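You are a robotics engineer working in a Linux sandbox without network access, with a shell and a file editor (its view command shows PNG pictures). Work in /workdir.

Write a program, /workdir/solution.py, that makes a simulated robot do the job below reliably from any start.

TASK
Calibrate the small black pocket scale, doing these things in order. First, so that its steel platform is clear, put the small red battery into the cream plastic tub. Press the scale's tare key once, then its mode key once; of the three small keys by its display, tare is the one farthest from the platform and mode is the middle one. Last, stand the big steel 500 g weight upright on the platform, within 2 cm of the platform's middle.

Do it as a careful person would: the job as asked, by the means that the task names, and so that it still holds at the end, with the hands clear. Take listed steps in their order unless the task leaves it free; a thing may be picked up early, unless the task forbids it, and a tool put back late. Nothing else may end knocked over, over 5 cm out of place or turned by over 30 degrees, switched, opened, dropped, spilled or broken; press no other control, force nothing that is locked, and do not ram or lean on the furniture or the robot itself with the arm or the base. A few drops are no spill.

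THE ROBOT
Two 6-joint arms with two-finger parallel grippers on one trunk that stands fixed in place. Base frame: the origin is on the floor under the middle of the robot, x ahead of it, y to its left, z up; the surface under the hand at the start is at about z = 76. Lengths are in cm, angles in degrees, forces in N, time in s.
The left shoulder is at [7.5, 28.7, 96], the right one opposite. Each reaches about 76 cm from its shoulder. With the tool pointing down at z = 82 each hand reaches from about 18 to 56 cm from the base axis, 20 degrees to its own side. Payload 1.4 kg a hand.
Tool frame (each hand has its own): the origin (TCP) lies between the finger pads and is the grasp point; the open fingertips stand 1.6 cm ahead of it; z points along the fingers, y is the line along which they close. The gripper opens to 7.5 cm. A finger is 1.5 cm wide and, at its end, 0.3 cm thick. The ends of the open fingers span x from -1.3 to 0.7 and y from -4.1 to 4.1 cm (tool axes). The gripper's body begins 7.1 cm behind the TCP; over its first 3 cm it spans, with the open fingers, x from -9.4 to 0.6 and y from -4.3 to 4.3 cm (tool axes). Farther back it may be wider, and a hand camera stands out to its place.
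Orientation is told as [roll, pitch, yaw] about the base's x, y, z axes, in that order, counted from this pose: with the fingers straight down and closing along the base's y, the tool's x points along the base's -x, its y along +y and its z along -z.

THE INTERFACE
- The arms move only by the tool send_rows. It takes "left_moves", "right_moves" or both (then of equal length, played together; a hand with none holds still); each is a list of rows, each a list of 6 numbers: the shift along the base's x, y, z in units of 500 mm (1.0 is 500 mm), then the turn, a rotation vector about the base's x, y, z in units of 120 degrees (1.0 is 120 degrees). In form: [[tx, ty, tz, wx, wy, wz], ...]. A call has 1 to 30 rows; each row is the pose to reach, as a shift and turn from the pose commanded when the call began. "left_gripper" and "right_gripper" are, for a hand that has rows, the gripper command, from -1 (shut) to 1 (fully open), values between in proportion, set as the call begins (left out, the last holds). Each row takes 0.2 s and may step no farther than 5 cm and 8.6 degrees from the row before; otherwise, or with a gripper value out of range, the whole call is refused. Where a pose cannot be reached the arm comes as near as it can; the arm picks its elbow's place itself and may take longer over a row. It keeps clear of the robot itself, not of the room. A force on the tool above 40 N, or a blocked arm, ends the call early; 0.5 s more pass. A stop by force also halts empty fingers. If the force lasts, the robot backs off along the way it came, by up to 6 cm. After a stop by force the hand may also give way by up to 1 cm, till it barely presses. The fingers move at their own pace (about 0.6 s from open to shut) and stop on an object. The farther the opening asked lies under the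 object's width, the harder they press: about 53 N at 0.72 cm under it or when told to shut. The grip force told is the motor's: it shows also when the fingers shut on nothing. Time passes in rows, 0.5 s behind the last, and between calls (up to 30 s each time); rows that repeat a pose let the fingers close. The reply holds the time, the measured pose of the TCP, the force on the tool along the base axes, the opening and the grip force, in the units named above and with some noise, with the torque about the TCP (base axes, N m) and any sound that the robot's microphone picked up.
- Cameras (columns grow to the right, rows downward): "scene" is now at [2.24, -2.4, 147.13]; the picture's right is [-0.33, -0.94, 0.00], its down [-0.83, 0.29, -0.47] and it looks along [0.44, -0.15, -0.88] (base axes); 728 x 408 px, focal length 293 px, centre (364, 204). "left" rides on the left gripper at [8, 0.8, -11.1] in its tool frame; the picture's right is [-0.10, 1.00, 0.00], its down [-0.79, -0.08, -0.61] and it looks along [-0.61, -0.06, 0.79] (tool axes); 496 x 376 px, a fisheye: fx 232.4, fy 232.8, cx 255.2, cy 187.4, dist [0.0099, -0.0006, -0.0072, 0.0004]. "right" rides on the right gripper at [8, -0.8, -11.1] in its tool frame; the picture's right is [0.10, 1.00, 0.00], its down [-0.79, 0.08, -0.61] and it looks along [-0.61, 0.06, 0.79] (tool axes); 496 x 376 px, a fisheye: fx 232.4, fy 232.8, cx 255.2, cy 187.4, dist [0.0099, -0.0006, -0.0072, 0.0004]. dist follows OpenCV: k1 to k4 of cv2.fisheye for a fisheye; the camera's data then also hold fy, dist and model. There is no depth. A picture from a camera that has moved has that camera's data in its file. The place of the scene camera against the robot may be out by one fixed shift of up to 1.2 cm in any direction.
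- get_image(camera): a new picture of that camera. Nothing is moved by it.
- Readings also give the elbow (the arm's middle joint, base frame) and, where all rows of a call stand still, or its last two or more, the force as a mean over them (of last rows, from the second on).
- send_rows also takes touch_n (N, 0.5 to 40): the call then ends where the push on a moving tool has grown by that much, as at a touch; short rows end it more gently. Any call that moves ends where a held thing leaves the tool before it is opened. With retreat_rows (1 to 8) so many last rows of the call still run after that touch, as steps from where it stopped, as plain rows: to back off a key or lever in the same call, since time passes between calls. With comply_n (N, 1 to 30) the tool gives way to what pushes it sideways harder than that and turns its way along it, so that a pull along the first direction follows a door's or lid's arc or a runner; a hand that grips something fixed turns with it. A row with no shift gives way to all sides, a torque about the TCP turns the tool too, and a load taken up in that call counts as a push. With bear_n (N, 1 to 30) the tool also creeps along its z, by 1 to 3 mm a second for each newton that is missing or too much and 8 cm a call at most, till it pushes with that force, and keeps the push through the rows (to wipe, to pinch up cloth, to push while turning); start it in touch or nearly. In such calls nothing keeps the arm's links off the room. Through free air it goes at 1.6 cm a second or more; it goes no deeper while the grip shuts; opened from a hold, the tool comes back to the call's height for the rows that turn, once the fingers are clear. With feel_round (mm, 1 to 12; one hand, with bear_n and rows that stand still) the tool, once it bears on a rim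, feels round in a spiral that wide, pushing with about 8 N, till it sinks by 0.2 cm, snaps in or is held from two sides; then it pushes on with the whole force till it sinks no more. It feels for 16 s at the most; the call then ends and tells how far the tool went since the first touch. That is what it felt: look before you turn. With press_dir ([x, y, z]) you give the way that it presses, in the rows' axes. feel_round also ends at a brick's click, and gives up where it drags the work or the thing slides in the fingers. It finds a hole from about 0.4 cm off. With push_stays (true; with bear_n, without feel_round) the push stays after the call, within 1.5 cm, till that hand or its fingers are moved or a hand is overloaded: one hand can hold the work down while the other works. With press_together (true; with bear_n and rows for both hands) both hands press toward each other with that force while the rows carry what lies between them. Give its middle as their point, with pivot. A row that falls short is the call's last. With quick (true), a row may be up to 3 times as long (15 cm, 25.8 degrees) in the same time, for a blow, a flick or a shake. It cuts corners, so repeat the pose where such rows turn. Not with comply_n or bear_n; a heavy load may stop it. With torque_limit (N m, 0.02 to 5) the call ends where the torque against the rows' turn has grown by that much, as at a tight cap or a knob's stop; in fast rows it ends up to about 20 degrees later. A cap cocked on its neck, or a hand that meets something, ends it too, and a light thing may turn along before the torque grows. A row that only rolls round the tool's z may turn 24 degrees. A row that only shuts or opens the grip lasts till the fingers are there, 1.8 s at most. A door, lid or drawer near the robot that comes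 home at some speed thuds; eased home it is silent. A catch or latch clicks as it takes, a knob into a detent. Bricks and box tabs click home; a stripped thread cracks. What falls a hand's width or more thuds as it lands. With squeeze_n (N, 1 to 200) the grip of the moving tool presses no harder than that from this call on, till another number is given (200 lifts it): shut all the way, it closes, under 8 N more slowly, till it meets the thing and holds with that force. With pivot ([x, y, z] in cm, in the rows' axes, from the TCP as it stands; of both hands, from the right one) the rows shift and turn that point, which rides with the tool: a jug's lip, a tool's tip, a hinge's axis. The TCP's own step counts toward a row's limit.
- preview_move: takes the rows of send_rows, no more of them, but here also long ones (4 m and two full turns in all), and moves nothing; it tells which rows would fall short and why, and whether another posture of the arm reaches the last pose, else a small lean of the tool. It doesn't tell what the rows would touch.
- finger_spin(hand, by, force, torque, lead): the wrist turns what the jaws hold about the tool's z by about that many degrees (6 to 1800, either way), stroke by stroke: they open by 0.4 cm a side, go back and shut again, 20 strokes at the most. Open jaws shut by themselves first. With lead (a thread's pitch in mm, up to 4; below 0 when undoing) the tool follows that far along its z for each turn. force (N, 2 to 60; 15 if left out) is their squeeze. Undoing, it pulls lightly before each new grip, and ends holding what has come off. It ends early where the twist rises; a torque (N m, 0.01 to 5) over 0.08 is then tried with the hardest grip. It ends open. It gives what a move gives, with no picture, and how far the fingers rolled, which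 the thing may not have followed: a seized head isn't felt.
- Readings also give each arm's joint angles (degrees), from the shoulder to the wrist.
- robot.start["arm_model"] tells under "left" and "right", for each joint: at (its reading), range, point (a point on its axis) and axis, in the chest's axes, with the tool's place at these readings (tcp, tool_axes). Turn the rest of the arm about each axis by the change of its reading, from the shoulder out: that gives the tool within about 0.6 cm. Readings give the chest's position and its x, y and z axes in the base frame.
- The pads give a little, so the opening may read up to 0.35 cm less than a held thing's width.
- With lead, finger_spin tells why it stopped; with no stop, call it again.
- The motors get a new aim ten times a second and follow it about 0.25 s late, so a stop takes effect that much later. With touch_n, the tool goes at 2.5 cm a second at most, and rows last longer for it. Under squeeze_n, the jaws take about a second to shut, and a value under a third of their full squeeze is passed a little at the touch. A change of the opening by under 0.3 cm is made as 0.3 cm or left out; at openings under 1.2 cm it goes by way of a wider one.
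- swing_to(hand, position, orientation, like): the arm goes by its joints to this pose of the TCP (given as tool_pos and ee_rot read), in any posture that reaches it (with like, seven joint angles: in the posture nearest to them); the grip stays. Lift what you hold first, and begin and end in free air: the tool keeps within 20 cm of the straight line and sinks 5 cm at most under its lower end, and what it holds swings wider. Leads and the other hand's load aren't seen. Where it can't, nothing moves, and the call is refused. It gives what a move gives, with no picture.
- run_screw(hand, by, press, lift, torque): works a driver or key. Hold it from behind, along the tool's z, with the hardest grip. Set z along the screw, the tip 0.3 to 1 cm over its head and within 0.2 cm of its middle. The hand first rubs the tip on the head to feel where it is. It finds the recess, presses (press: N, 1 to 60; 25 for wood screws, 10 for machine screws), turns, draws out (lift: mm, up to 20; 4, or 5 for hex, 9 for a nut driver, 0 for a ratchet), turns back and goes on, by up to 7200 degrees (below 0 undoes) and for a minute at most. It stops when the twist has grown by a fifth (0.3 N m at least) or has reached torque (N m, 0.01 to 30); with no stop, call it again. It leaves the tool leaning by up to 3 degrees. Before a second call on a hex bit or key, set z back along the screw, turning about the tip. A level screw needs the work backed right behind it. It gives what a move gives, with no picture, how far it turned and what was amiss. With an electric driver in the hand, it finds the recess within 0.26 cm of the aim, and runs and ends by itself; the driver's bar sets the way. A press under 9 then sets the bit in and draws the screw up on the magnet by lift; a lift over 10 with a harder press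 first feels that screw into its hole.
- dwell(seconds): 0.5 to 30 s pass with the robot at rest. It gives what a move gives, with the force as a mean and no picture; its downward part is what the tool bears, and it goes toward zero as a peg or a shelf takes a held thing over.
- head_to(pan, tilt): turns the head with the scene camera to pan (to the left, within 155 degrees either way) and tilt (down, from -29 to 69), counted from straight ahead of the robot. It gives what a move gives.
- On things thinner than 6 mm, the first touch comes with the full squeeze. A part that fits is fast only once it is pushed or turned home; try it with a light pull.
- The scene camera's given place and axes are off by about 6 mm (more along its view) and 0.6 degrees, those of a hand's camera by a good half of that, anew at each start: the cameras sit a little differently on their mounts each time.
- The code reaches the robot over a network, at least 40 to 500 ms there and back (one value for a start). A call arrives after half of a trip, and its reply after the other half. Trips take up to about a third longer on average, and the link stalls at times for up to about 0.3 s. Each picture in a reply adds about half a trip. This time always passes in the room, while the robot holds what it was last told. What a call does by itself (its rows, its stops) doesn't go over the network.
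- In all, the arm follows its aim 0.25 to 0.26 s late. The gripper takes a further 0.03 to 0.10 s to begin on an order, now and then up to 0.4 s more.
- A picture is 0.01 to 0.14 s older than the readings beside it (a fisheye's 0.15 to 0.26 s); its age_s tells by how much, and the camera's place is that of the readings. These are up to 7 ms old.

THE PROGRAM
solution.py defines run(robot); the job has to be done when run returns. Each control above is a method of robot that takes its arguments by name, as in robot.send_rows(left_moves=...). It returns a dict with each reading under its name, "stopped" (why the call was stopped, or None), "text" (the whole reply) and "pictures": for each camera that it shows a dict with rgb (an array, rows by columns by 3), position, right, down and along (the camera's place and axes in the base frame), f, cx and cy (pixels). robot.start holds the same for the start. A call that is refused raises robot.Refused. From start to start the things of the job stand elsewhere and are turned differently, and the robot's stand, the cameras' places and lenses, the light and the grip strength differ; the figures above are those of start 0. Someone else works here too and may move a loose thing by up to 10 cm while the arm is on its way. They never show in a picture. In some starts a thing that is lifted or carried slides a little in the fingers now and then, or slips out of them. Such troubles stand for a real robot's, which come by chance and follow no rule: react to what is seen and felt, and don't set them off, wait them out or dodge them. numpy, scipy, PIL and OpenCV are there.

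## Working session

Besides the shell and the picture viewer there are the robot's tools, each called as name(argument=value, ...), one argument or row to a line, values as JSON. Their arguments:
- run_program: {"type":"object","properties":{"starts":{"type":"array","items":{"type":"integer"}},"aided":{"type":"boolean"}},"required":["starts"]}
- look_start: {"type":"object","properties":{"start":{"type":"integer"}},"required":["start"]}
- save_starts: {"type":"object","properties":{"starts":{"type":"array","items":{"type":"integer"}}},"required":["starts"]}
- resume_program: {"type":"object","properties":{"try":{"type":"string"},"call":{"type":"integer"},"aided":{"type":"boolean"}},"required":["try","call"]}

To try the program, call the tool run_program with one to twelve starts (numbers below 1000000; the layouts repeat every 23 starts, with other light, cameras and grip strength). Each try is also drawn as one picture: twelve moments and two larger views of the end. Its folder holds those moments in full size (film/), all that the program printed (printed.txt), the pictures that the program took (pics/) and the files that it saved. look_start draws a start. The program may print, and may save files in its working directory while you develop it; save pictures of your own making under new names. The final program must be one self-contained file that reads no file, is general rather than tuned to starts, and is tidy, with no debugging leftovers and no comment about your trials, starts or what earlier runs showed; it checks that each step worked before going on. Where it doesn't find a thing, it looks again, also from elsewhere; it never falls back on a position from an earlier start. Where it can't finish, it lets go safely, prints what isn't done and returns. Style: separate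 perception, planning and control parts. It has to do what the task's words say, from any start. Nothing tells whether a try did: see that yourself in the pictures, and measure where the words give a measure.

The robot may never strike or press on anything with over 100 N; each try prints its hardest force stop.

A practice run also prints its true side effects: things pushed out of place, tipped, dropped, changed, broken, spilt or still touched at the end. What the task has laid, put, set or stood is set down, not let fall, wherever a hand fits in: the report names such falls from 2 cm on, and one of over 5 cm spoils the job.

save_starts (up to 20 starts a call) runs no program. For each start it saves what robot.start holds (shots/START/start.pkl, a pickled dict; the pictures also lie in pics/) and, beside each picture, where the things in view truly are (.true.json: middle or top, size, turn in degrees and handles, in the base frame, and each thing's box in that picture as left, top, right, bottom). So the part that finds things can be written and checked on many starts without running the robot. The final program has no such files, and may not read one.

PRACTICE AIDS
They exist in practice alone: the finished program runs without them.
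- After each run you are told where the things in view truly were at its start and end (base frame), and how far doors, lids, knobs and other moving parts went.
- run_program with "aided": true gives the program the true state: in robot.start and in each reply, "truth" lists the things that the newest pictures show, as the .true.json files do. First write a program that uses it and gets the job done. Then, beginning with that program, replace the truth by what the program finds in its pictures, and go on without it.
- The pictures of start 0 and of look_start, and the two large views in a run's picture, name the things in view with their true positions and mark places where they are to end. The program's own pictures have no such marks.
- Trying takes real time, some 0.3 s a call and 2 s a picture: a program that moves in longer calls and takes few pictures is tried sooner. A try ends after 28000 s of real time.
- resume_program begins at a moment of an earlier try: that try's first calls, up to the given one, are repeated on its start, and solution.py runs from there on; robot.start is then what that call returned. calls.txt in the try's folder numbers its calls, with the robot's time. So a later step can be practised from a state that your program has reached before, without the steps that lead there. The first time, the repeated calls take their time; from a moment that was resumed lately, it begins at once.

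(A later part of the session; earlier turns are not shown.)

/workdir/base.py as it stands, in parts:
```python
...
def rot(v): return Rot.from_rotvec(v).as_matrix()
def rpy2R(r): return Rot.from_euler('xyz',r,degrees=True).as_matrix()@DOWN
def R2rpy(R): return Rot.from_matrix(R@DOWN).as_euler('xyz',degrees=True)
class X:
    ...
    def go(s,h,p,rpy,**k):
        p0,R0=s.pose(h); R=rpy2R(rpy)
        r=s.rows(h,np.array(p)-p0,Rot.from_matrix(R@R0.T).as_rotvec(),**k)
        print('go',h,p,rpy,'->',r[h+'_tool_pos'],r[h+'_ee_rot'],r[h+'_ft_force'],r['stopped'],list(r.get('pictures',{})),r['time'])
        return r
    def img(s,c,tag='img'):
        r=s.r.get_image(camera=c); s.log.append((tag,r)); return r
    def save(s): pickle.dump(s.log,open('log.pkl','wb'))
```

run_program(
  starts=[0],
  aided=true,
)

```text
start 0: the program ran to its end; ended at 34 s after 28 calls; force stops 0; side effects: none; picture: runs/003_start0/film.png
truly, at the start (base frame, cm): battery middle [39.0, -6.7, 78.6], turned 94.0 degrees; spent battery tub middle [40.8, 20.5, 79.0], turned -56.0 degrees; calibration weight middle [28.6, -17.4, 79.3], turned -105.0 degrees; pocket scale platform top [39.9, -5.0, 78.1], turned -90.0 degrees; pocket scale middle [38.5, -5.0, 77.1], turned -90.0 degrees; weighing dish middle [50.5, 22.5, 77.1], turned -90.0 degrees; tester slider middle [49.4, -38.7, 77.7], slid to 0.0 (shut 0.0, open 2.0); battery tester middle [51.6, -42.0, 77.0], turned -90.0 degrees; woven mat middle [63.0, -7.0, 76.1], its own corners [[46.5, 16.0, 76.1], [46.5, -30.0, 76.1], [79.5, -30.0, 76.1], [79.5, 16.0, 76.1]], 100% lying open; small weighing dish middle [60.0, 22.5, 76.8], turned -90.0 degrees
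truly, at the end (base frame, cm): battery middle [39.0, -6.7, 78.6], turned 94.0 degrees; spent battery tub middle [40.8, 20.5, 79.0], turned -56.0 degrees; tare key middle [33.6, -7.0, 78.0], slid to -0.0 (shut 0.0, open 0.1); mode key middle [34.3, -7.0, 78.0], slid to -0.0 (shut 0.0, open 0.1); calibration weight middle [28.6, -17.4, 79.3], turned -105.0 degrees; pocket scale platform top [39.9, -5.0, 78.1], turned -90.0 degrees; power key middle [34.9, -7.0, 78.0], slid to -0.0 (shut 0.0, open 0.1); pocket scale middle [38.5, -5.0, 77.1], turned -90.0 degrees; weighing dish middle [50.5, 22.5, 77.1], turned -90.0 degrees; small weighing dish middle [60.0, 22.5, 76.8], turned -90.0 degrees; woven mat middle [63.0, -7.0, 76.1], its own corners [[46.5, 16.0, 76.1], [46.5, -30.0, 76.1], [79.5, -30.0, 76.1], [79.5, 16.0, 76.1]], 100% lying open; teaspoon middle [55.0, 42.0, 76.7], turned -82.0 degrees; lid middle [65.0, 34.0, 84.2], turned -82.0 degrees; lentil jar middle [65.0, 34.0, 80.3], turned -82.0 degrees; scale cover middle [73.5, 6.6, 76.6], turned -6.0 degrees; tester slider middle [49.4, -38.7, 77.7], slid to 0.0 (shut 0.0, open 2.0)
truly, parts that move: tester slider slides from 0 (shut) to 20 (open) mm: 0 at the start, 0 to 0 on the way, 0 at the end; tare key slides from 0 (shut) to 1 (open) mm: -0 at the start, -0 to -0 on the way, -0 at the end; mode key slides from 0 (shut) to 1 (open) mm: -0 at the start, -0 to -0 on the way, -0 at the end; power key slides from 0 (shut) to 1 (open) mm: -0 at the start, -0 to -0 on the way, -0 at the end
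cket scale platform', 'top': [39.9, -5.0, 78.1], 'size': [5.5, 7.8], 'yaw': -90.0}, {'name': 'power key', 'centre': [34.9, -7.0, 78.0], 'handles': [[34.9, -7.0, 78.1]], 'moves': 'slides', 'axis': [0.0, 0.0, -1.0], 'now': -0.0, 'shut_open': [0.0, 0.1]}, {'name': 'pocket scale', 'centre': [38.5, -5.0, 77.1], 'size': [7.7, 12.7, 2.1], 'yaw': -90.0, 'tilt': 0, 'foot_top_z': [76.0, 78.1]}, {'name': 'woven mat', 'centre': [63.0, -7.0, 76.1], 'corners': [[79.5, -30.0, 76.1], [79.5, 16.0, 76.1], [46.5, 16.0, 76.1], [46.5, -30.0, 76.1]], 'top_z': 76.1, 'own_corners': [[46.5, 16.0, 76.1], [46.5, -30.0, 76.1], [79.5, -30.0, 76.1], [79.5, 16.0, 76.1]], 'lies_open': 1.0}, {'name': 'weighing dish', 'centre': [50.5, 22.5, 77.1], 'size': [6.8, 6.8, 2.1], 'yaw': -90.0, 'tilt': 0, 'foot_top_z': [76.0, 78.1]}, {'name': 'tester slider', 'centre': [49.4, -38.7, 77.7], 'handles': [[-4.1, -75.7, 154.3]], 'moves': 'slides', 'axis': [0.0, -1.0, 0.0], 'now': 0.0, 'shut_open': [0.0, 2.0]}, {'name': 'small weighing dish', 'centre': [60.0, 22.5, 76.8], 'size': [5.6, 5.6, 1.7], 'yaw': -90.0, 'tilt': 0, 'foot_top_z': [76.0, 77.7]}, {'name': 'teaspoon', 'centre': [55.0, 42.0, 76.7], 'size': [14.0, 2.9, 1.4], 'yaw': -82.0, 'tilt': 0, 'foot_top_z': [76.0, 77.4], 'handles': [[54.7, 43.9, 76.7]]}, {'name': 'battery tester', 'centre': [51.6, -42.0, 77.0], 'size': [9.6, 6.6, 2.0], 'yaw': -90.0, 'tilt': 0, 'foot_top_z': [76.0, 78.0]}, {'name': 'lid', 'centre': [65.0, 34.0, 84.2], 'size': [5.3, 5.2, 1.5], 'yaw': -82.0, 'tilt': 0, 'foot_top_z': [83.4, 84.9]}, {'name': 'scale cover', 'centre': [73.5, 6.6, 76.6], 'size': [6.6, 11.0, 0.8], 'yaw': -6.0, 'tilt': 1, 'foot_top_z': [76.1, 77.1]}]
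go right [34, -7, 81.5] [0, -20, 0] -> [33.72, -7.13, 80.86] [-0.3, -18.7, 0.3] [2.7, 3.8, -0.3] None [] 12.9
go right [34, -7, 82] [0, 0, 60] -> [34.07, -7.2, 82.35] [-0.5, -1.3, 59.5] [-3.9, -3.6, 0.7] None [] 16.3
go right [34, -4, 92] [0, 0, 0] -> [33.66, -3.79, 91.04] [-0.4, 1.2, 1.1] [0.9, 1.6, -2.3] None [] 19.7
go left [34, 14, 88] [np.float64(-6.3611093629270335e-15), np.float64(-30.000000000000004), np.float64(-90.0)] -> [34.18, 14.29, 88.38] [0.3, -30.1, -89.7] [0.7, 2.0, 2.3] None [] 24.2
go right [34, -1, 88] [0, 0, 0] -> [34.13, -1.09, 89.01] [1.2, -0.6, -0.4] [-0.5, -1.7, 0.7] None [] 26.1
go right [34, -1, 88] [0, 0, 0] -> [34.04, -0.87, 88.08] [0.1, -0.1, -0.2] [-0.9, -1.2, 0.7] None [] 29.0
go right [34, -1, 88] [0, 0, 0] -> [34.05, -0.89, 88.06] [0.1, 0.0, -0.2] [-0.5, -1.6, 0.5] None [] 31.9
```

```bash
cd /workdir; ls runs/003_start0 runs/003_start0/pics; head -c 3500 runs/003_start0/printed.txt; echo; cat runs/003_start0/calls.txt | head -8
```

```text
runs/003_start0:
calls.txt
film
film.png
log.pkl
pics
printed.txt
solution.py

runs/003_start0/pics:
000_left.json
000_left.png
000_right.json
000_right.png
000_scene.json
000_scene.png
002_right.json
002_right.png
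004_right.json
004_right.png
007_right.json
007_right.png
009_right.json
009_right.png
012_right.json
012_right.png
014_right.json
014_right.png
017_right.json
017_right.png
019_right.json
019_right.png
022_left.json
022_left.png
024_left.json
024_left.png
025_right.json
025_right.png
027_left.json
027_left.png
029_right.json
029_right.png
031_left.json
031_left.png
032_right.json
032_right.png
033_scene.json
033_scene.png
go left [28, 25, 101] [0, 0, 0] -> [28.11, 24.88, 100.98] [0.4, 0.4, 0.0] [4.7, -1.1, 2.6] None [] 2.0
time: 2.0
left_tool_pos: [28.11, 24.88, 100.98]
left_ee_rot: [0.4, 0.4, 0.0]
left_ft_force: [4.7, -1.1, 2.6]
left_moment: [0.0, 0.09, -0.02]
left_width: 7.49
left_grip_force: 0.1
left_joint angles: [11.1, 0.2, 0.0, 97.7, 82.6, 90.4, 11.1]
left_elbow: [8.01, 29.61, 122.4]
right_tool_pos: [28.9, -16.2, 101.21]
right_ee_rot: [0.2, 0.6, 0.6]
right_ft_force: [0.5, -0.7, -0.7]
right_moment: [-0.01, -0.01, -0.01]
right_width: 7.49
right_grip_force: 0.2
right_joint angles: [26.7, 8.2, 0.0, 88.6, 83.7, 89.6, 26.1]
right_elbow: [11.1, -27.4, 122.09]
left joints allow a turn about the tool's z of: [140.0, -110.0]
chest position: [-0.0, 0.01, 96.01]
chest axes: [[1.0, 0.0, 0.0], [0.0, 1.0, 0.0], [0.0, 0.0, 1.0]]
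head pan, tilt: [-19.4, 62.2]
dict_keys(['stopped', 'text', 'time', 'left_tool_pos', 'left_ee_rot', 'left_ft_force', 'left_moment', 'left_width', 'left_grip_force', 'left_joint angles', 'left_elbow', 'right_tool_pos', 'right_ee_rot', 'right_ft_force', 'right_moment', 'right_width', 'right_grip_force', 'right_joint angles', 'right_elbow', "left joints allow a turn about the tool's z of", 'chest position', 'chest axes', 'head pan, tilt', 'truth', 'pictures'])
taken
dict_keys(['stopped', 'text', 'taken', 'truth', 'pictures'])
go right [36, -7, 92] [0, 0, 0] -> [35.76, -7.25, 92.22] [0.0, 0.6, 0.3] [-2.8, -1.9, -0.1] None [] 4.6
go right [36, -7, 86] [0, 0, 0] -> [36.36, -6.67, 86.28] [0.6, -1.1, -0.1] [1.8, -0.1, 2.2] None [] 6.7
go right [34, -7, 83] [0, 0, 0] -> [34.25, -6.93, 83.06] [-0.2, 0.0, -0.3] [1.5, 0.2, 2.7] None [] 9.2
go right [34, -7, 81.5] [0, 0, 0] -> [33.95, -7.07, 81.4] [-0.2, 0.0, -0.2] [-0.3, -1.0, 2.1] None [] 10.9
[{'name': 'battery', 'centre': [39.0, -6.7, 78.6], 'size': [4.4, 1.0, 1.0], 'yaw': 94.0, 'tilt': 0, 'foot_top_z': [78.1, 79.1]}, {'name': 'spent battery tub', 'centre': [40.8, 20.5, 79.0], 'size': [7.2, 7.0, 6.0], 'yaw': -56.0, 'tilt': 0, 'foot_top_z': [76.0, 82.0]}, {'name': 'tare key', 'centre': [33.6, -7.0, 78.0], 'handles': [[33.6, -7.0, 78.1]], 'moves': 'slides', 'axis': [0.0, 0.0, -1.0], 'now': -0.0, 'shut_open': [0.0, 0.1]}, {'name': 'mode key', 'centre': [34.3, -7.0, 78.0], 'handles': [[34.3, -7.0, 78.1]], 'moves': 'slides', 'axis': [0.0, 0.0, -1.0], 'now': -0.0, 'shut_open': [0.0, 0.1]}, {'name': 'calibration weight', 'centre': [28.6, -17.4, 79.3], 'size': [3.8, 3.8, 6.6], 'yaw': -105.0, 'tilt': 0, 'foot_top_z': [76.0, 82.6]}, {'name': 'pocket scale platform', 'top': [39.9, -5.0, 78.1], 'size': [5.5, 7.8], 'yaw': -90.0}, {'name': 'power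 key', 'centre': [34.9, -7.0, 78.0], 'handles': [[34.9, -7.0, 78.1]], 'moves': 'slides', 'axis': [0.0, 0.0, -1.0], 'now': -0.0, 'shut_open': [0.0, 0.1]}, {'name': 'pocket scale', 'centre': [38.5, -5.0, 77.1], 'size': [7.7, 12.7, 2.1], 'yaw': -90.0, 'tilt': 0, 'foot_top_z': [76.0, 78.1]}, {'name': 'woven mat', 'centre': [63.0, -7.0, 76.1], 'corners': [[79.5, -30.0, 76.1], [79.5, 16.0, 76.1], [46.5, 16.0, 76.1], [46.5, -30.0, 76.1]], 'top_z': 76.1, 'own_corners': [[46.5, 16.0, 76.1], [46.5, -30.0, 76.1], [79.5, -30.0, 76.1], [79.5, 16.0, 76.1]], 'lies_open': 1.0}, {'name': 'weighing dish', 'centre': [50.5, 22.5, 77.1], 'size': [6.8, 6.8, 2.1], 'yaw': -90.0, 'tilt': 0, 'foot_top_z': [76.0, 78.1]}, {'name': 'tester slider', 'centre': [49.4, -38.7, 77.7], 'handles': [[-4.1, -75.7, 154.3]], 'moves': 'slides', 'axis': [0.0, -1.0, 0.0], 'now': 0.0, 'shut_open': [0.0, 2.0]}, {'na
1 2.0 s send_rows
2 2.5 s get_image
3 4.6 s send_rows
4 5.0 s get_image
5 6.7 s send_rows
6 7.1 s get_image
7 9.2 s send_rows
8 9.6 s get_image
```

```bash
cd /workdir; cat > mont.py <<'E'
import sys
from PIL import Image, ImageDraw
def mont(files,out,cols=3,scale=1.0,crop=None):
    ims=[]
    for f in files:
        im=Image.open(f).convert('RGB') if isinstance(f,str) else Image.fromarray(f)
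        if crop: im=im.crop(crop)
        im=im.resize((int(im.width*scale),int(im.height*scale)),Image.BICUBIC)
        if isinstance(f,str): ImageDraw.Draw(im).text((3,3),f.split('/')[-1],fill=(255,0,255))
        ims.append(im)
    w=max(i.width for i in ims);h=max(i.height for i in ims)
    W=Image.new('RGB',(w*cols,h*((len(ims)+cols-1)//cols)))
    for i,im in enumerate(ims): W.paste(im,((i%cols)*w,(i//cols)*h))
    W.save(out)
if __name__=='__main__':
    mont(sys.argv[4:],sys.argv[1],int(sys.argv[2]),float(sys.argv[3]))
E
P=runs/003_start0/pics; python3 mont.py v/a.png 3 1.1 $P/004_right.png $P/007_right.png $P/009_right.png $P/012_right.png $P/014_right.png $P/017_right.png $P/024_left.png $P/027_left.png $P/031_left.png
python3 -c "
from mont import mont
P='runs/003_start0/pics/'
mont([P+'012_right.png',P+'014_right.png'],'v/b.png',2,4,(170,70,380,260))"
```

```text
(no output)
```

View /workdir/v/a.png

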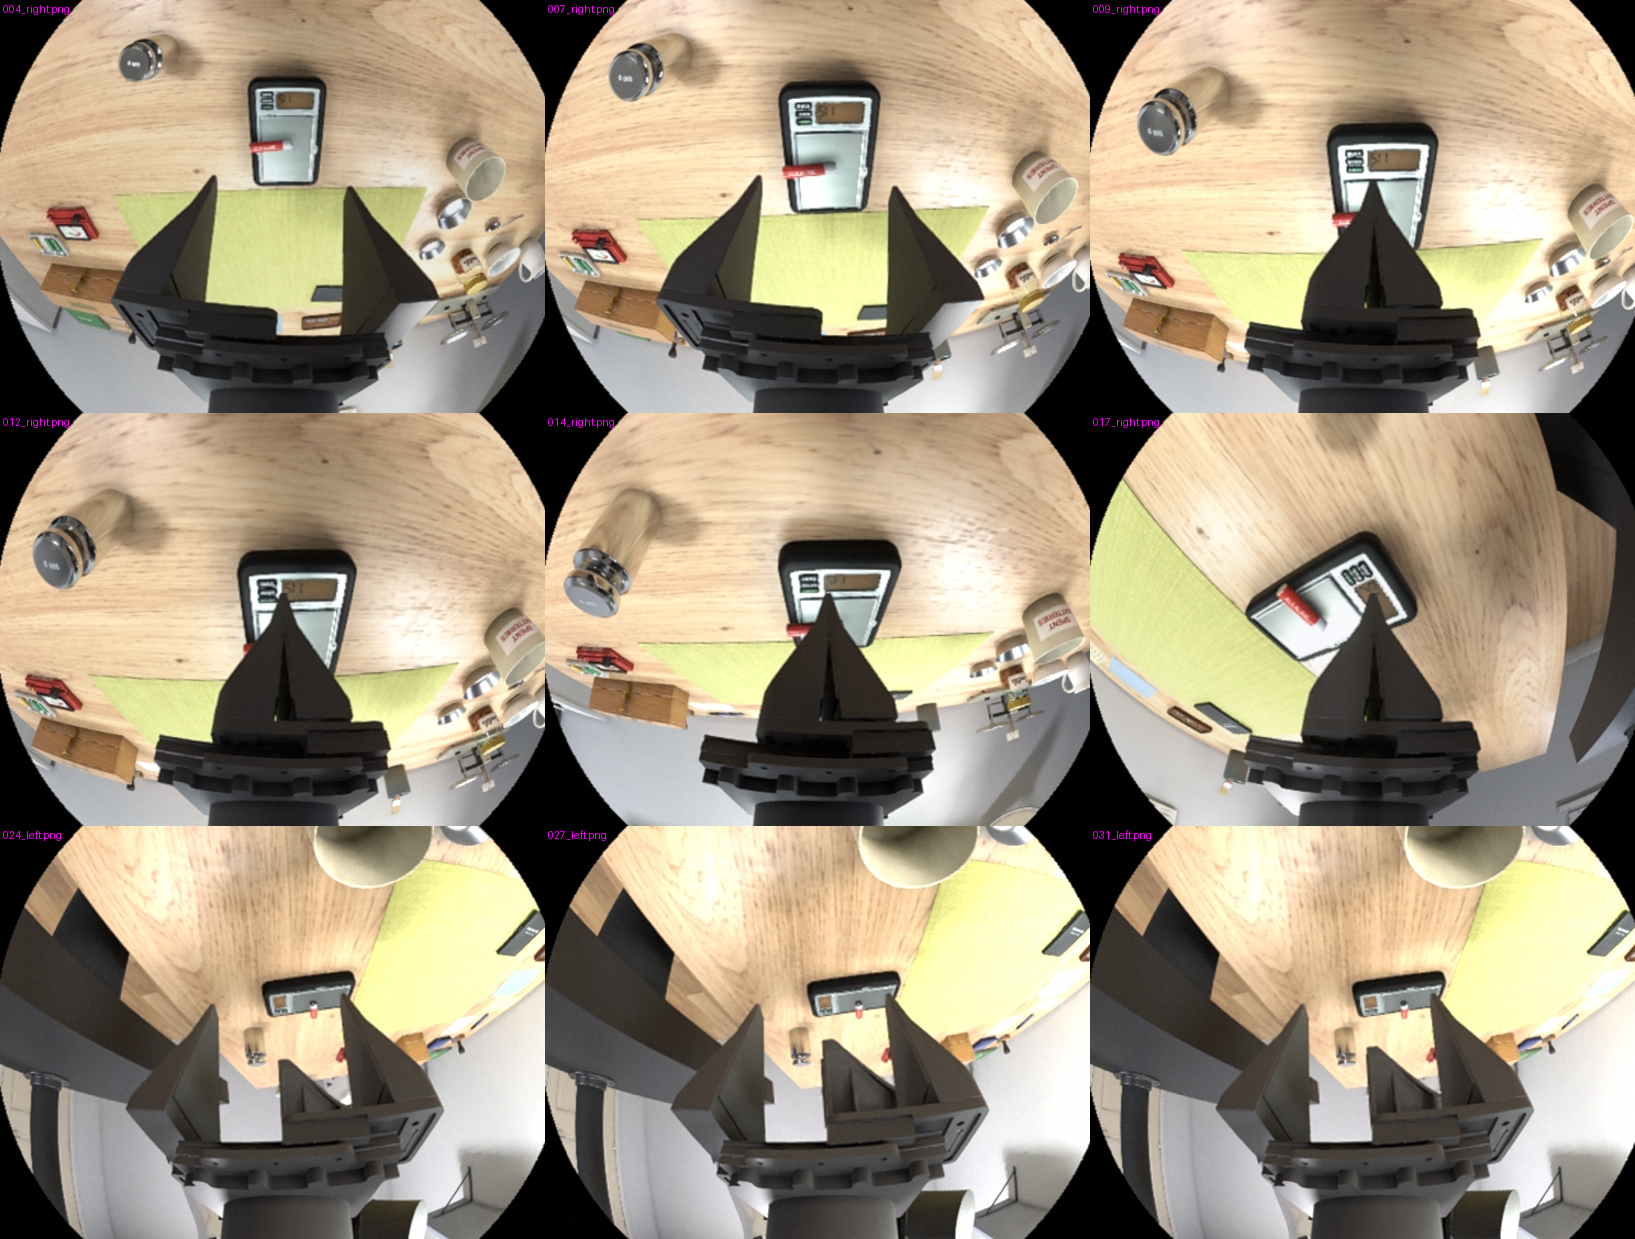

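View /workdir/v/b.png

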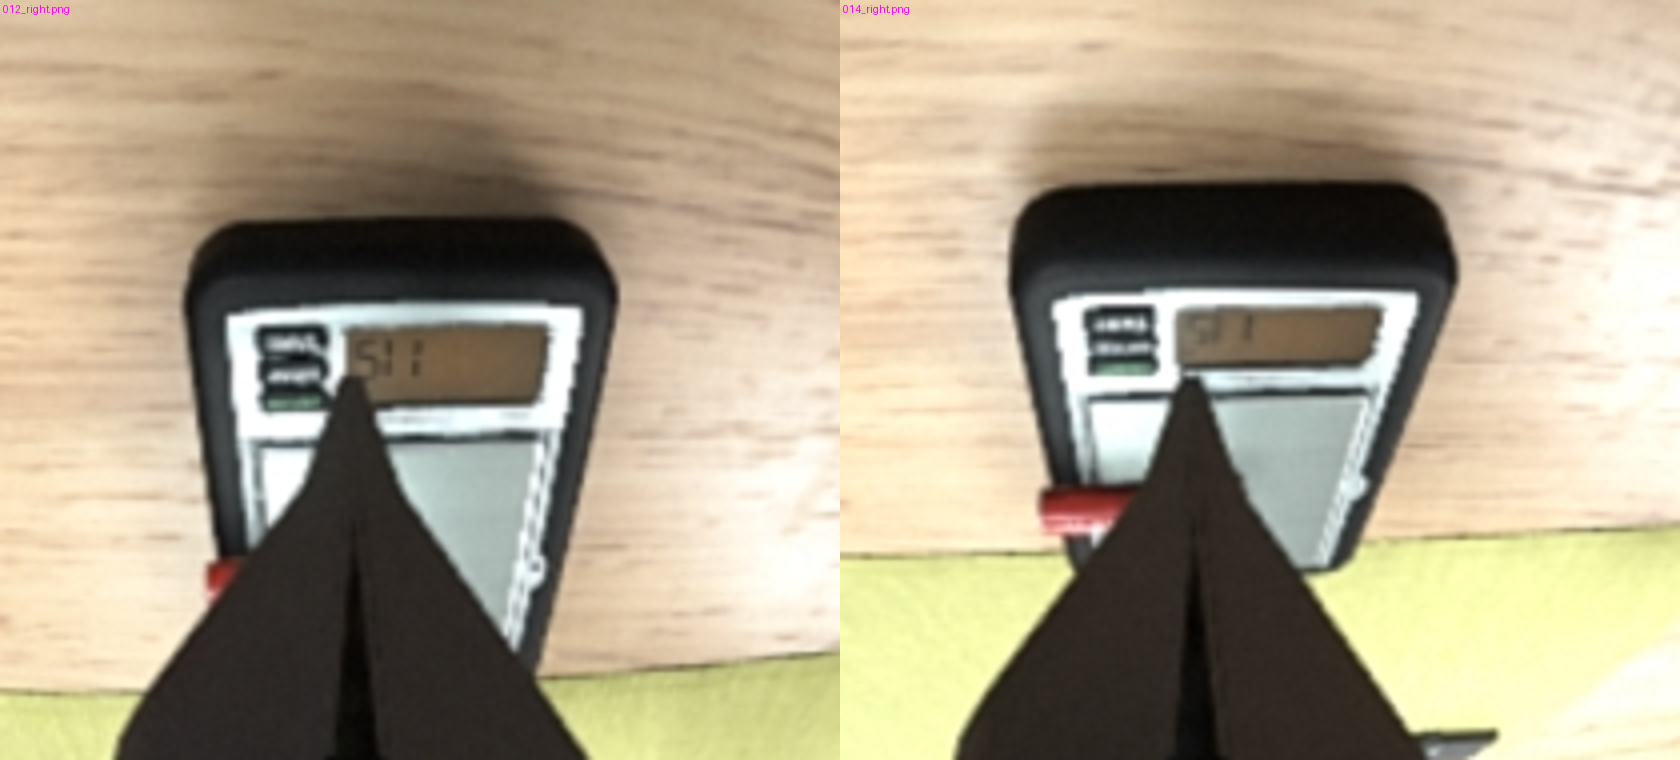

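```bash
cd /workdir; cat base.py > solution.py; cat >> solution.py <<'E'
def run(robot):
    x=X(robot)
    x.go('left',[25,30,101],[0,0,0])
    for p,r in [([42,-5,90],[0,20,0]),([44,-5,84],[0,30,0]),([44,-5,81.5],[0,30,0]),([42,-5,81.5],[0,10,0]),([39,-5,81.5],[0,0,0]),([41,-5,82],[0,-20,0])]:
        x.go('right',p,r); x.img('right','scale')
    x.go('right',[36,-12,92],[0,0,0])
    for p,r in [([30,-17.4,90],[0,0,0]),([30,-17.4,86],[0,0,0]),([30,-17.4,86],[0,-20,0]),([29,-17.4,82],[0,-20,0]),([29,-17.4,90],[0,-20,0])]:
        x.go('right',p,r); x.img('right','weight')
    x.go('right',[28,-20,98],[0,0,0])
    for p,r in [([41,20.5,94],[0,0,0]),([41,20.5,87],[0,0,0]),([41,20.5,86],[0,-20,0]),([41,20.5,96],[0,-20,0])]:
        x.go('left',p,r); x.img('left','tub')
    x.go('left',[28,8,98],[0,0,-90])
    x.go('left',[28,6,92],list(R2rpy(rot([0,0,-np.pi/2])@rpy2R([0,-52,0]))))
    x.go('right',[28,-2,93],[0,0,0],right_gripper=-1,hold=3); x.img('left','finger')
    x.go('right',[28,0,93],[0,0,0]); x.img('left','finger')
    x.go('right',[28,0,90],[0,0,0]); x.img('left','finger')
    x.go('right',[28,-2,93],[0,0,30]); x.img('left','finger')
    x.go('right',[28,-3,93],[0,0,0],right_gripper=1,hold=3); x.img('left','finger')
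    x.save()
E
```

```text
(no output)
```

run_program(
  starts=[0],
  aided=true,
)

```text
start 0: the program ran to its end; ended at 58 s after 45 calls; force stops 0; side effects: none; picture: runs/004_start0/film.png
truly, at the start (base frame, cm): battery middle [39.0, -6.7, 78.6], turned 94.0 degrees; spent battery tub middle [40.8, 20.5, 79.0], turned -56.0 degrees; calibration weight middle [28.6, -17.4, 79.3], turned -105.0 degrees; pocket scale platform top [39.9, -5.0, 78.1], turned -90.0 degrees; pocket scale middle [38.5, -5.0, 77.1], turned -90.0 degrees; weighing dish middle [50.5, 22.5, 77.1], turned -90.0 degrees; tester slider middle [49.4, -38.7, 77.7], slid to 0.0 (shut 0.0, open 2.0); battery tester middle [51.6, -42.0, 77.0], turned -90.0 degrees; woven mat middle [63.0, -7.0, 76.1], its own corners [[46.5, 16.0, 76.1], [46.5, -30.0, 76.1], [79.5, -30.0, 76.1], [79.5, 16.0, 76.1]], 100% lying open; small weighing dish middle [60.0, 22.5, 76.8], turned -90.0 degrees
truly, at the end (base frame, cm): battery middle [37.8, -6.5, 78.6], turned 53.0 degrees; spent battery tub middle [40.8, 20.5, 79.0], turned -56.0 degrees; mode key middle [34.3, -7.0, 78.0], slid to -0.0 (shut 0.0, open 0.1); calibration weight middle [28.6, -17.4, 79.3], turned -105.0 degrees; pocket scale platform top [39.9, -5.0, 78.1], turned -90.0 degrees; pocket scale middle [38.5, -5.0, 77.1], turned -90.0 degrees; weighing dish middle [50.5, 22.5, 77.1], turned -90.0 degrees; small weighing dish middle [60.0, 22.5, 76.8], turned -90.0 degrees; woven mat middle [63.0, -7.0, 76.1], its own corners [[46.5, 16.0, 76.1], [46.5, -30.0, 76.1], [79.5, -30.0, 76.1], [79.5, 16.0, 76.1]], 100% lying open
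truly, parts that move: tester slider slides from 0 (shut) to 20 (open) mm: 0 at the start, 0 to 0 on the way, 0 at the end; tare key slides from 0 (shut) to 1 (open) mm: -0 at the start, -0 to -0 on the way, -0 at the end; mode key slides from 0 (shut) to 1 (open) mm: -0 at the start, -0 to -0 on the way, -0 at the end; power key slides from 0 (shut) to 1 (open) mm: -0 at the start, -0 to -0 on the way, -0 at the end; right work table drawer slides from 0 (shut) to 661 (open) mm: 0 at the start, 0 to 0 on the way, 0 at the end
, 30, 0] -> [35.97, -10.32, 94.67] [-0.1, 11.3, 0.3] [-3.5, -2.6, -1.1] None [] 5.5
go right [44, -5, 81.5] [0, 30, 0] -> [36.39, -9.91, 93.66] [0.1, 12.4, 0.2] [-5.0, -2.6, -0.6] None [] 7.2
go right [42, -5, 81.5] [0, 10, 0] -> [42.35, -4.81, 81.81] [0.9, 9.6, 0.1] [9.2, 4.1, 0.1] None [] 9.8
go right [39, -5, 81.5] [0, 0, 0] -> [39.17, -4.94, 80.85] [0.2, -0.5, 0.1] [1.2, 0.4, -0.9] None [] 11.9
go right [41, -5, 82] [0, -20, 0] -> [40.5, -5.16, 81.68] [-0.6, -18.4, 0.0] [6.1, 4.7, -2.0] None [] 14.2
go right [36, -12, 92] [0, 0, 0] -> [35.93, -11.99, 91.72] [-0.9, -0.2, -0.4] [3.1, 2.8, -2.1] None [] 16.8
go right [30, -17.4, 90] [0, 0, 0] -> [30.39, -17.32, 90.55] [0.3, -0.4, 0.1] [6.0, 3.4, 1.1] None [] 18.3
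go right [30, -17.4, 86] [0, 0, 0] -> [29.96, -17.36, 86.5] [0.4, -0.8, 0.2] [-1.6, -1.3, 1.2] None [] 20.3
go right [30, -17.4, 86] [0, -20, 0] -> [29.92, -17.39, 85.64] [0.3, -18.7, 0.0] [5.8, 1.6, 0.5] None [] 22.5
go right [29, -17.4, 82] [0, -20, 0] -> [29.06, -17.4, 82.27] [0.4, -20.7, -0.1] [0.5, -0.5, 2.9] None [] 24.3
go right [29, -17.4, 90] [0, -20, 0] -> [28.7, -17.59, 89.31] [-0.6, -19.2, 0.2] [-1.7, -1.9, -3.5] None [] 26.4
go right [28, -20, 98] [0, 0, 0] -> [27.97, -19.91, 98.33] [-0.2, -0.9, -0.5] [-5.8, -1.1, -2.9] None [] 28.7
go left [41, 20.5, 94] [0, 0, 0] -> [40.32, 20.95, 94.16] [-0.1, 0.5, 0.1] [-7.9, 2.2, -3.0] None [] 31.0
go left [41, 20.5, 87] [0, 0, 0] -> [41.52, 20.29, 87.37] [-0.3, -0.9, 0.0] [-3.0, 0.5, 1.9] None [] 33.2
go left [41, 20.5, 86] [0, -20, 0] -> [40.93, 20.4, 85.31] [0.2, -18.8, -0.1] [6.4, -0.9, 0.0] None [] 35.3
go left [41, 20.5, 96] [0, -20, 0] -> [40.82, 20.41, 95.6] [0.1, -19.9, -0.1] [-2.8, 1.3, -4.0] None [] 37.6
go left [28, 8, 98] [0, 0, -90] -> [28.21, 8.28, 98.61] [0.1, -0.5, -89.2] [-4.2, 6.9, -3.8] None [] 41.9
go left [28, 6, 92] [np.float64(6.3611093629270335e-15), np.float64(-52.0), np.float64(-90.0)] -> [27.98, 5.61, 91.84] [0.9, -51.7, -91.5] [0.5, -1.4, 1.4] None [] 44.6
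go right [28, -2, 93] [0, 0, 0] -> [28.0, -2.4, 93.18] [-0.3, 0.4, 0.7] [-2.9, -3.3, -0.9] None [] 47.5
go right [28, 0, 93] [0, 0, 0] -> [28.2, 0.07, 93.0] [0.3, -0.1, -0.4] [-3.3, -6.5, -1.5] None [] 49.3
go right [28, 0, 90] [0, 0, 0] -> [28.09, 0.26, 90.59] [0.5, -0.5, -0.1] [1.6, 0.0, 2.7] None [] 51.2
go right [28, -2, 93] [0, 0, 30] -> [28.45, -2.98, 91.56] [-2.7, 1.2, 27.6] [-1.5, -6.9, -3.6] None [] 53.7
go right [28, -3, 93] [0, 0, 0] -> [27.55, -2.17, 93.51] [1.2, -1.0, 2.8] [3.1, 2.9, 1.1] None [] 56.7
```

```bash
cd /workdir; P=runs/004_start0/pics; ls $P/*.png | tr '\n' ' '; F=($(ls $P/*.png | tail -n +4)); python3 mont.py v/a.png 4 0.85 ${F[@]:3:12}; python3 mont.py v/b.png 3 1.1 ${F[@]:15:6}
```

```text
runs/004_start0/pics/000_left.png runs/004_start0/pics/000_right.png runs/004_start0/pics/000_scene.png runs/004_start0/pics/003_right.png runs/004_start0/pics/006_right.png runs/004_start0/pics/008_right.png runs/004_start0/pics/010_right.png runs/004_start0/pics/013_right.png runs/004_start0/pics/015_right.png runs/004_start0/pics/019_right.png runs/004_start0/pics/021_right.png runs/004_start0/pics/023_right.png runs/004_start0/pics/026_right.png runs/004_start0/pics/028_right.png runs/004_start0/pics/032_left.png runs/004_start0/pics/034_left.png runs/004_start0/pics/036_left.png runs/004_start0/pics/039_left.png runs/004_start0/pics/044_left.png runs/004_start0/pics/046_left.png runs/004_start0/pics/049_left.png runs/004_start0/pics/051_left.png runs/004_start0/pics/054_left.png 
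```

View /workdir/v/a.png

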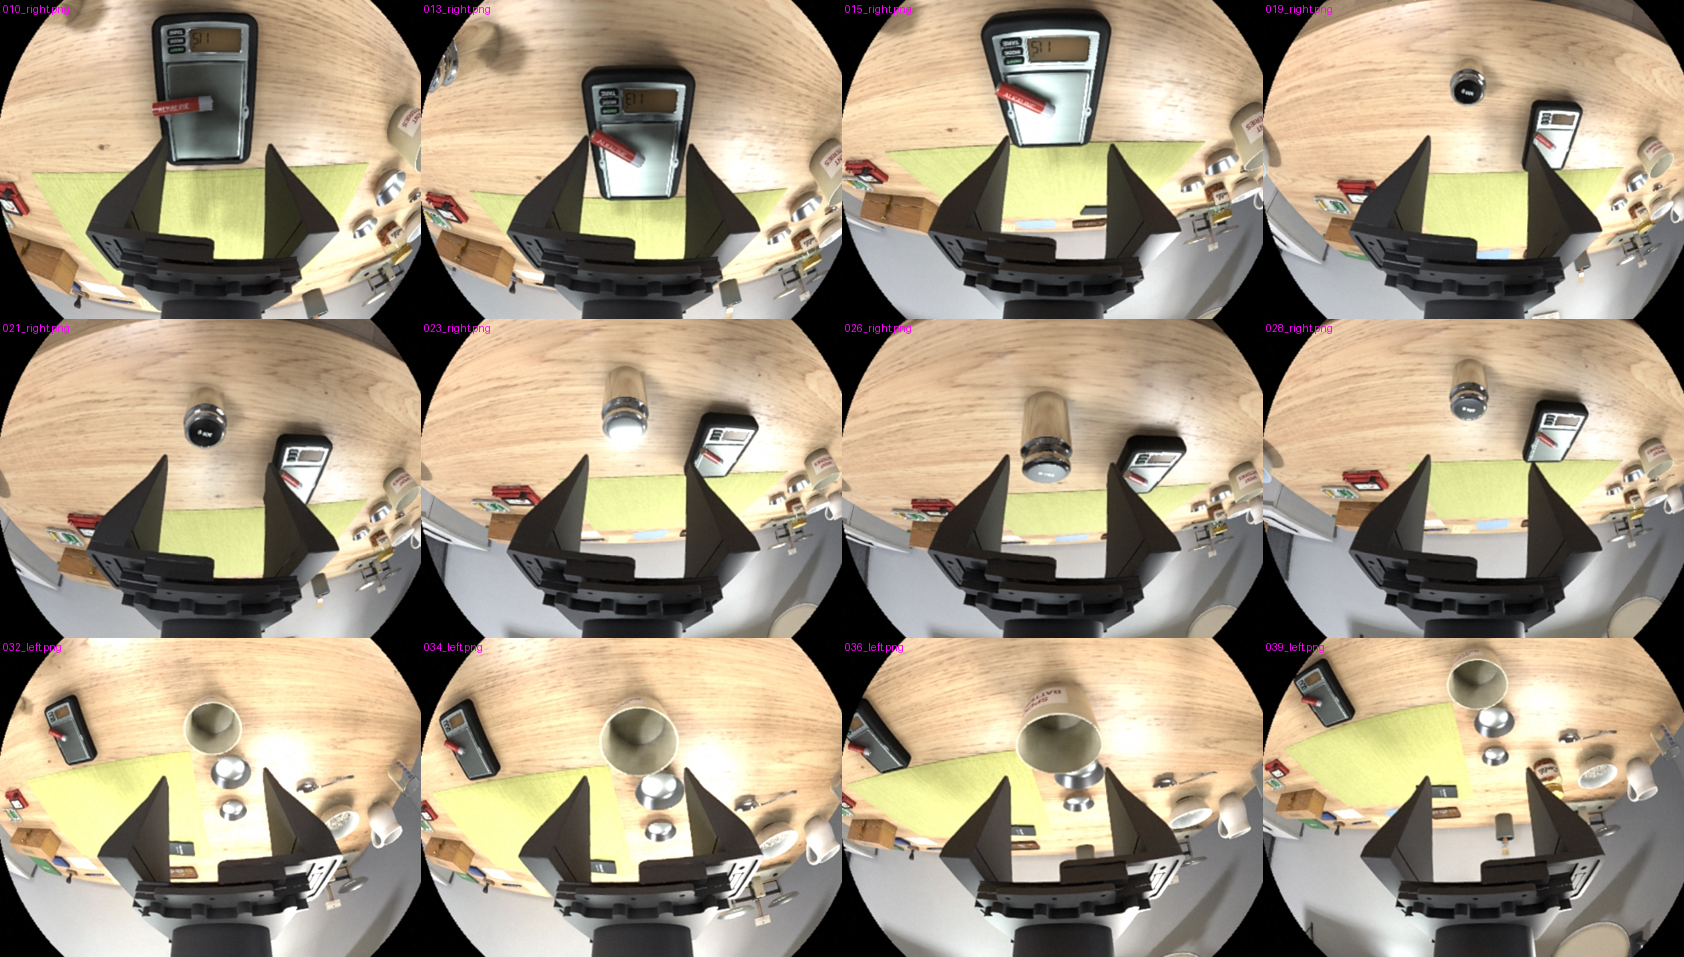

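View /workdir/v/b.png

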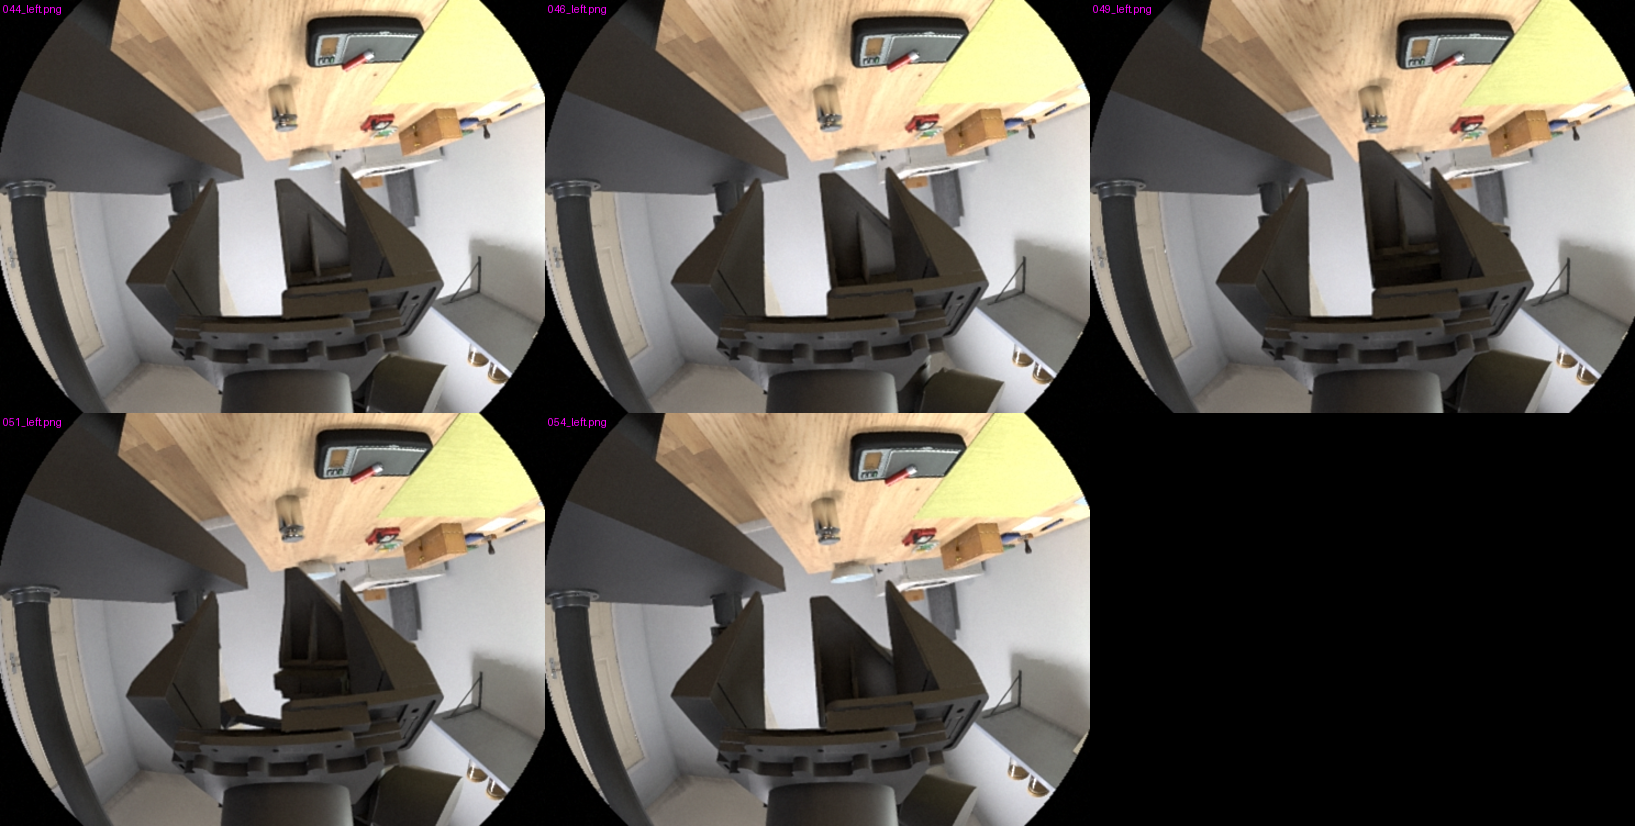

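```bash
cd /workdir; python3 -c "
from PIL import Image
P='runs/004_start0/pics/'
a=Image.open(P+'010_right.png').crop((170,10,310,200)).resize((840,1140),Image.BICUBIC)
b=Image.open(P+'015_right.png').crop((160,0,330,190)).resize((1020,1140),Image.BICUBIC)
W=Image.new('RGB',(1860,1140));W.paste(a,(0,0));W.paste(b,(840,0));W.save('v/a.png')"
```

```text
(no output)
```

View /workdir/v/a.png

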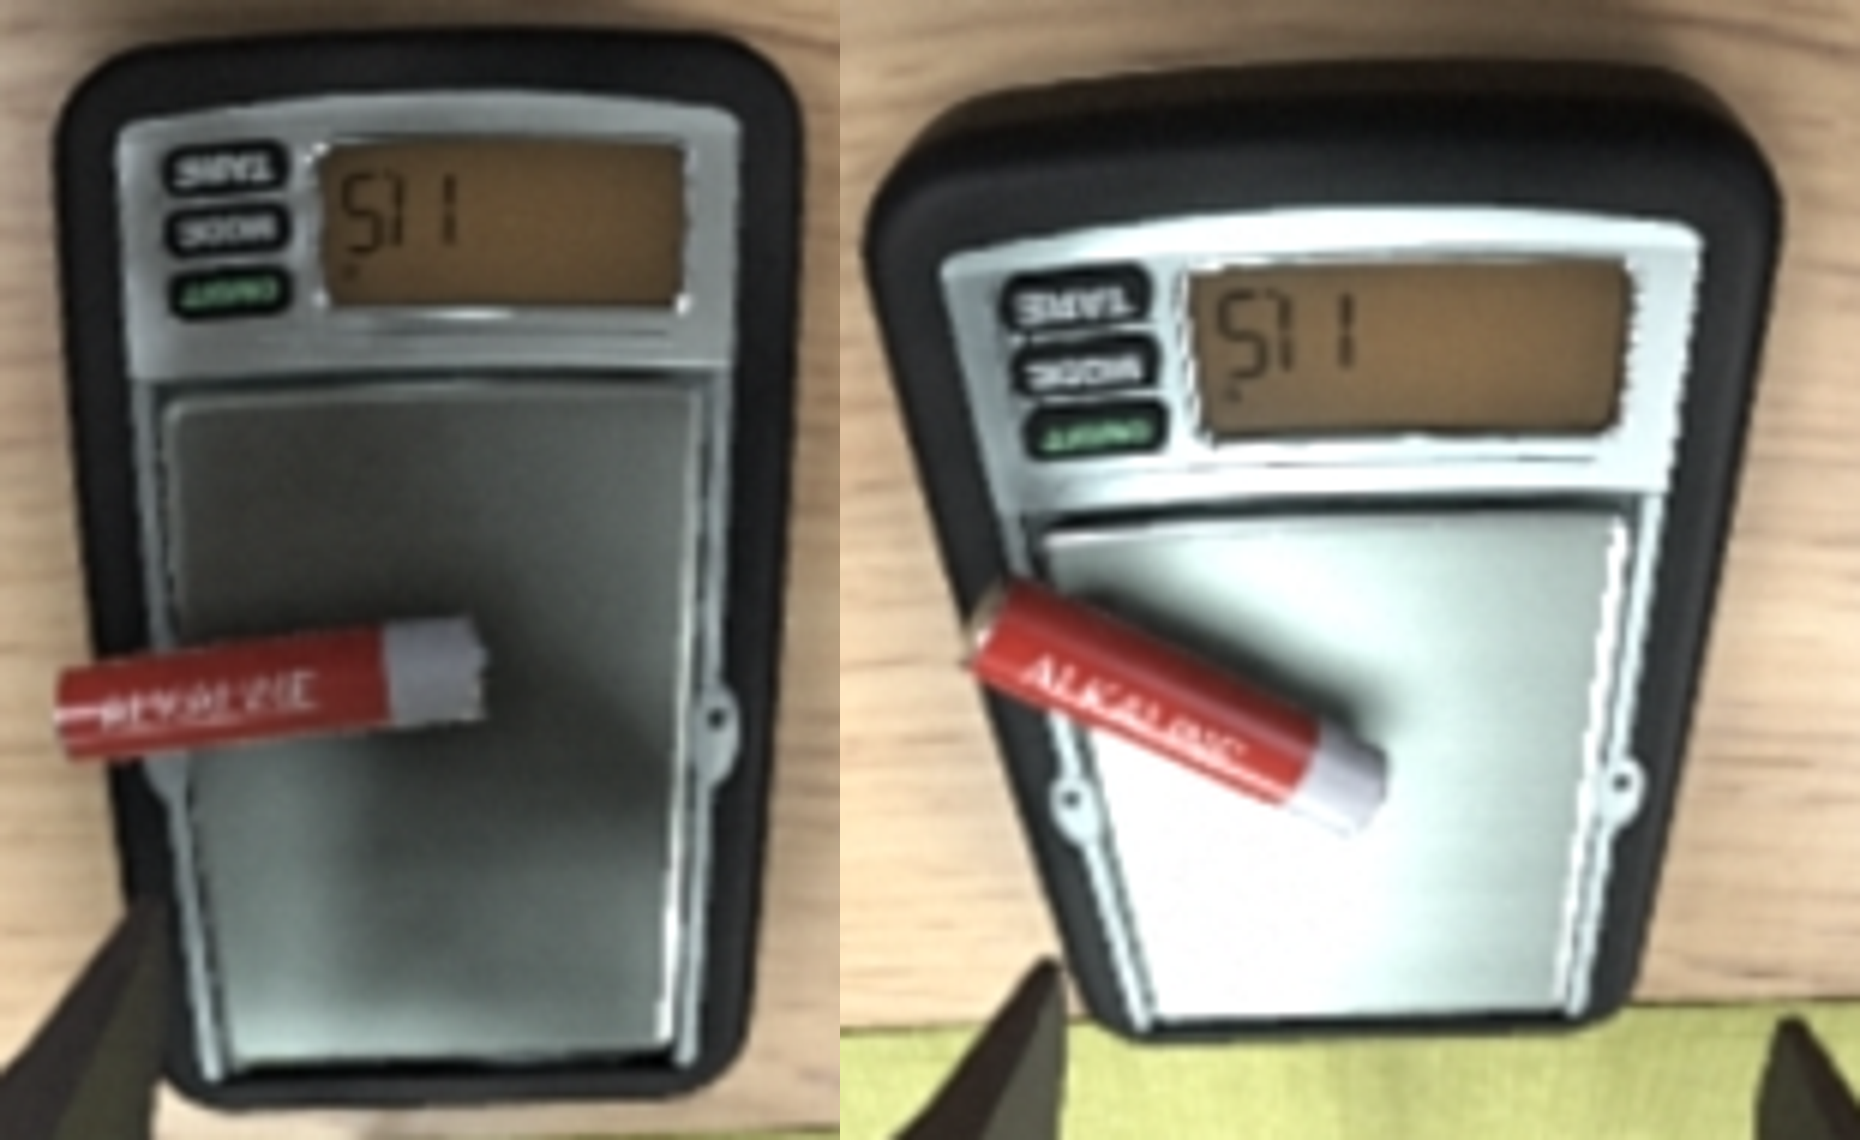

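```bash
cd /workdir; cat > cam0.py <<'E'
import numpy as np, cv2, pickle, json
from scipy.spatial.transform import Rotation as Rot
from scipy.optimize import least_squares
from base import rot,rpy2R,R2rpy
class Cam:
    def __init__(s,p):
        s.rgb=p['rgb']; s.pos=np.array(p['position'],float)
        R=np.array([p['right'],p['down'],p['along']],float).T
        u,_,v=np.linalg.svd(R); s.R=u@v
        s.f=np.array([p['f'],p.get('fy',p['f'])]); s.c=np.array([p['cx'],p['cy']]); s.k=p.get('dist')
    def proj_c(s,X):
        X=np.asarray(X,float)
        if s.k is None: return X[...,:2]/X[...,2:]*s.f+s.c
        r=np.hypot(X[...,0],X[...,1])+1e-9; t=np.arctan2(r,X[...,2]); t2=t*t;k=s.k
        d=t*(1+t2*(k[0]+t2*(k[1]+t2*(k[2]+t2*k[3]))))
        return X[...,:2]*(d/r)[...,None]*s.f+s.c
    def proj(s,P): return s.proj_c((np.asarray(P,float)-s.pos)@s.R)
    def ray_c(s,uv):
        m=(np.asarray(uv,float)-s.c)/s.f
        if s.k is None:
            v=np.concatenate([m,np.ones_like(m[...,:1])],-1); return v/np.linalg.norm(v,axis=-1,keepdims=True)
        d=np.linalg.norm(m,axis=-1)+1e-9;t=d.copy();k=s.k
        for _ in range(6):
            t2=t*t; t=d/(1+t2*(k[0]+t2*(k[1]+t2*(k[2]+t2*k[3]))))
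        return np.concatenate([m*(np.sin(t)/d)[...,None],np.cos(t)[...,None]],-1)
    def ray(s,uv): return s.ray_c(uv)@s.R.T
    def hit(s,uv,z):
        r=s.ray(uv); return s.pos+r*((z-s.pos[2])/r[...,2])[...,None]
def load(path):
    p=json.load(open(path+'.json')); p['rgb']=cv2.imread(path+'.png')[...,::-1].copy(); return Cam(p)
E
python3 - <<'E'
from cam0 import *
np.set_printoptions(precision=2,suppress=True,linewidth=200)
outs=[]
for name,off,pts in [('010',(170,10),[(226,168),(228,230),(230,292),(165,398),(703,390),(672,1045),(225,1060)]),
  ('015',(160-140,0),[(1076,290),(1086,358),(1096,420),(1042,535),(1625,515),(1568,1005),(1155,1015)])]:
    c=load(f'runs/004_start0/pics/{name}_right')
    uv=(np.array(pts)+.5)/6-.5+off
    P=np.array([[-4.9,-2,2.1],[-4.25,-2,2.1],[-3.6,-2,2.1],[-2.5,-2.75,2.1],[-2.5,2.75,2.1],[5.3,2.75,2.1],[5.3,-2.75,2.1]])+[38.5,-5,76]
    R0,p0=c.R.copy(),c.pos.copy()
    def f(x):
        c.R=rot(x[:3])@R0;c.pos=p0+x[3:]; return (c.proj(P)-uv).ravel()
    r=least_squares(f,np.zeros(6)); f(r.x); print(np.degrees(r.x[:3]),r.x[3:],r.fun)
    U,V=np.meshgrid(np.arange(-7,7,1/70),np.arange(-4.5,4.5,1/70),indexing='ij')
    m=c.proj(np.stack([U+38.5,V-5,U*0+78.05],-1)).astype(np.float32)
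    im=cv2.remap(c.rgb,m[...,0],m[...,1],cv2.INTER_CUBIC)
    for u in range(-7,7): 
        cv2.line(im,(0,(u+7)*70),(25,(u+7)*70),(255,0,255)); cv2.putText(im,str(u),(27,(u+7)*70+4),0,.4,(255,0,255))
        for v in range(-4,5): cv2.circle(im,(int((v+4.5)*70),(u+7)*70),1,(0,255,255),-1)
    outs.append(im)
cv2.imwrite('v/a.png',np.hstack(outs)[...,::-1])
E
```

```text
[ 1.53 -2.98 -5.85] [-1.17  0.84 -1.28] [ 0.13 -0.11  0.12 -0.15  0.17 -0.14 -0.26  0.59 -0.15 -0.19 -0.04  0.12  0.03 -0.12]
[ 3.33 -2.34 -5.55] [-0.67  1.51 -0.57] [-0.04  0.63  0.13  0.28  0.27  0.45 -0.72 -1.06  0.48 -0.62 -0.51  0.4   0.36 -0.06]
```

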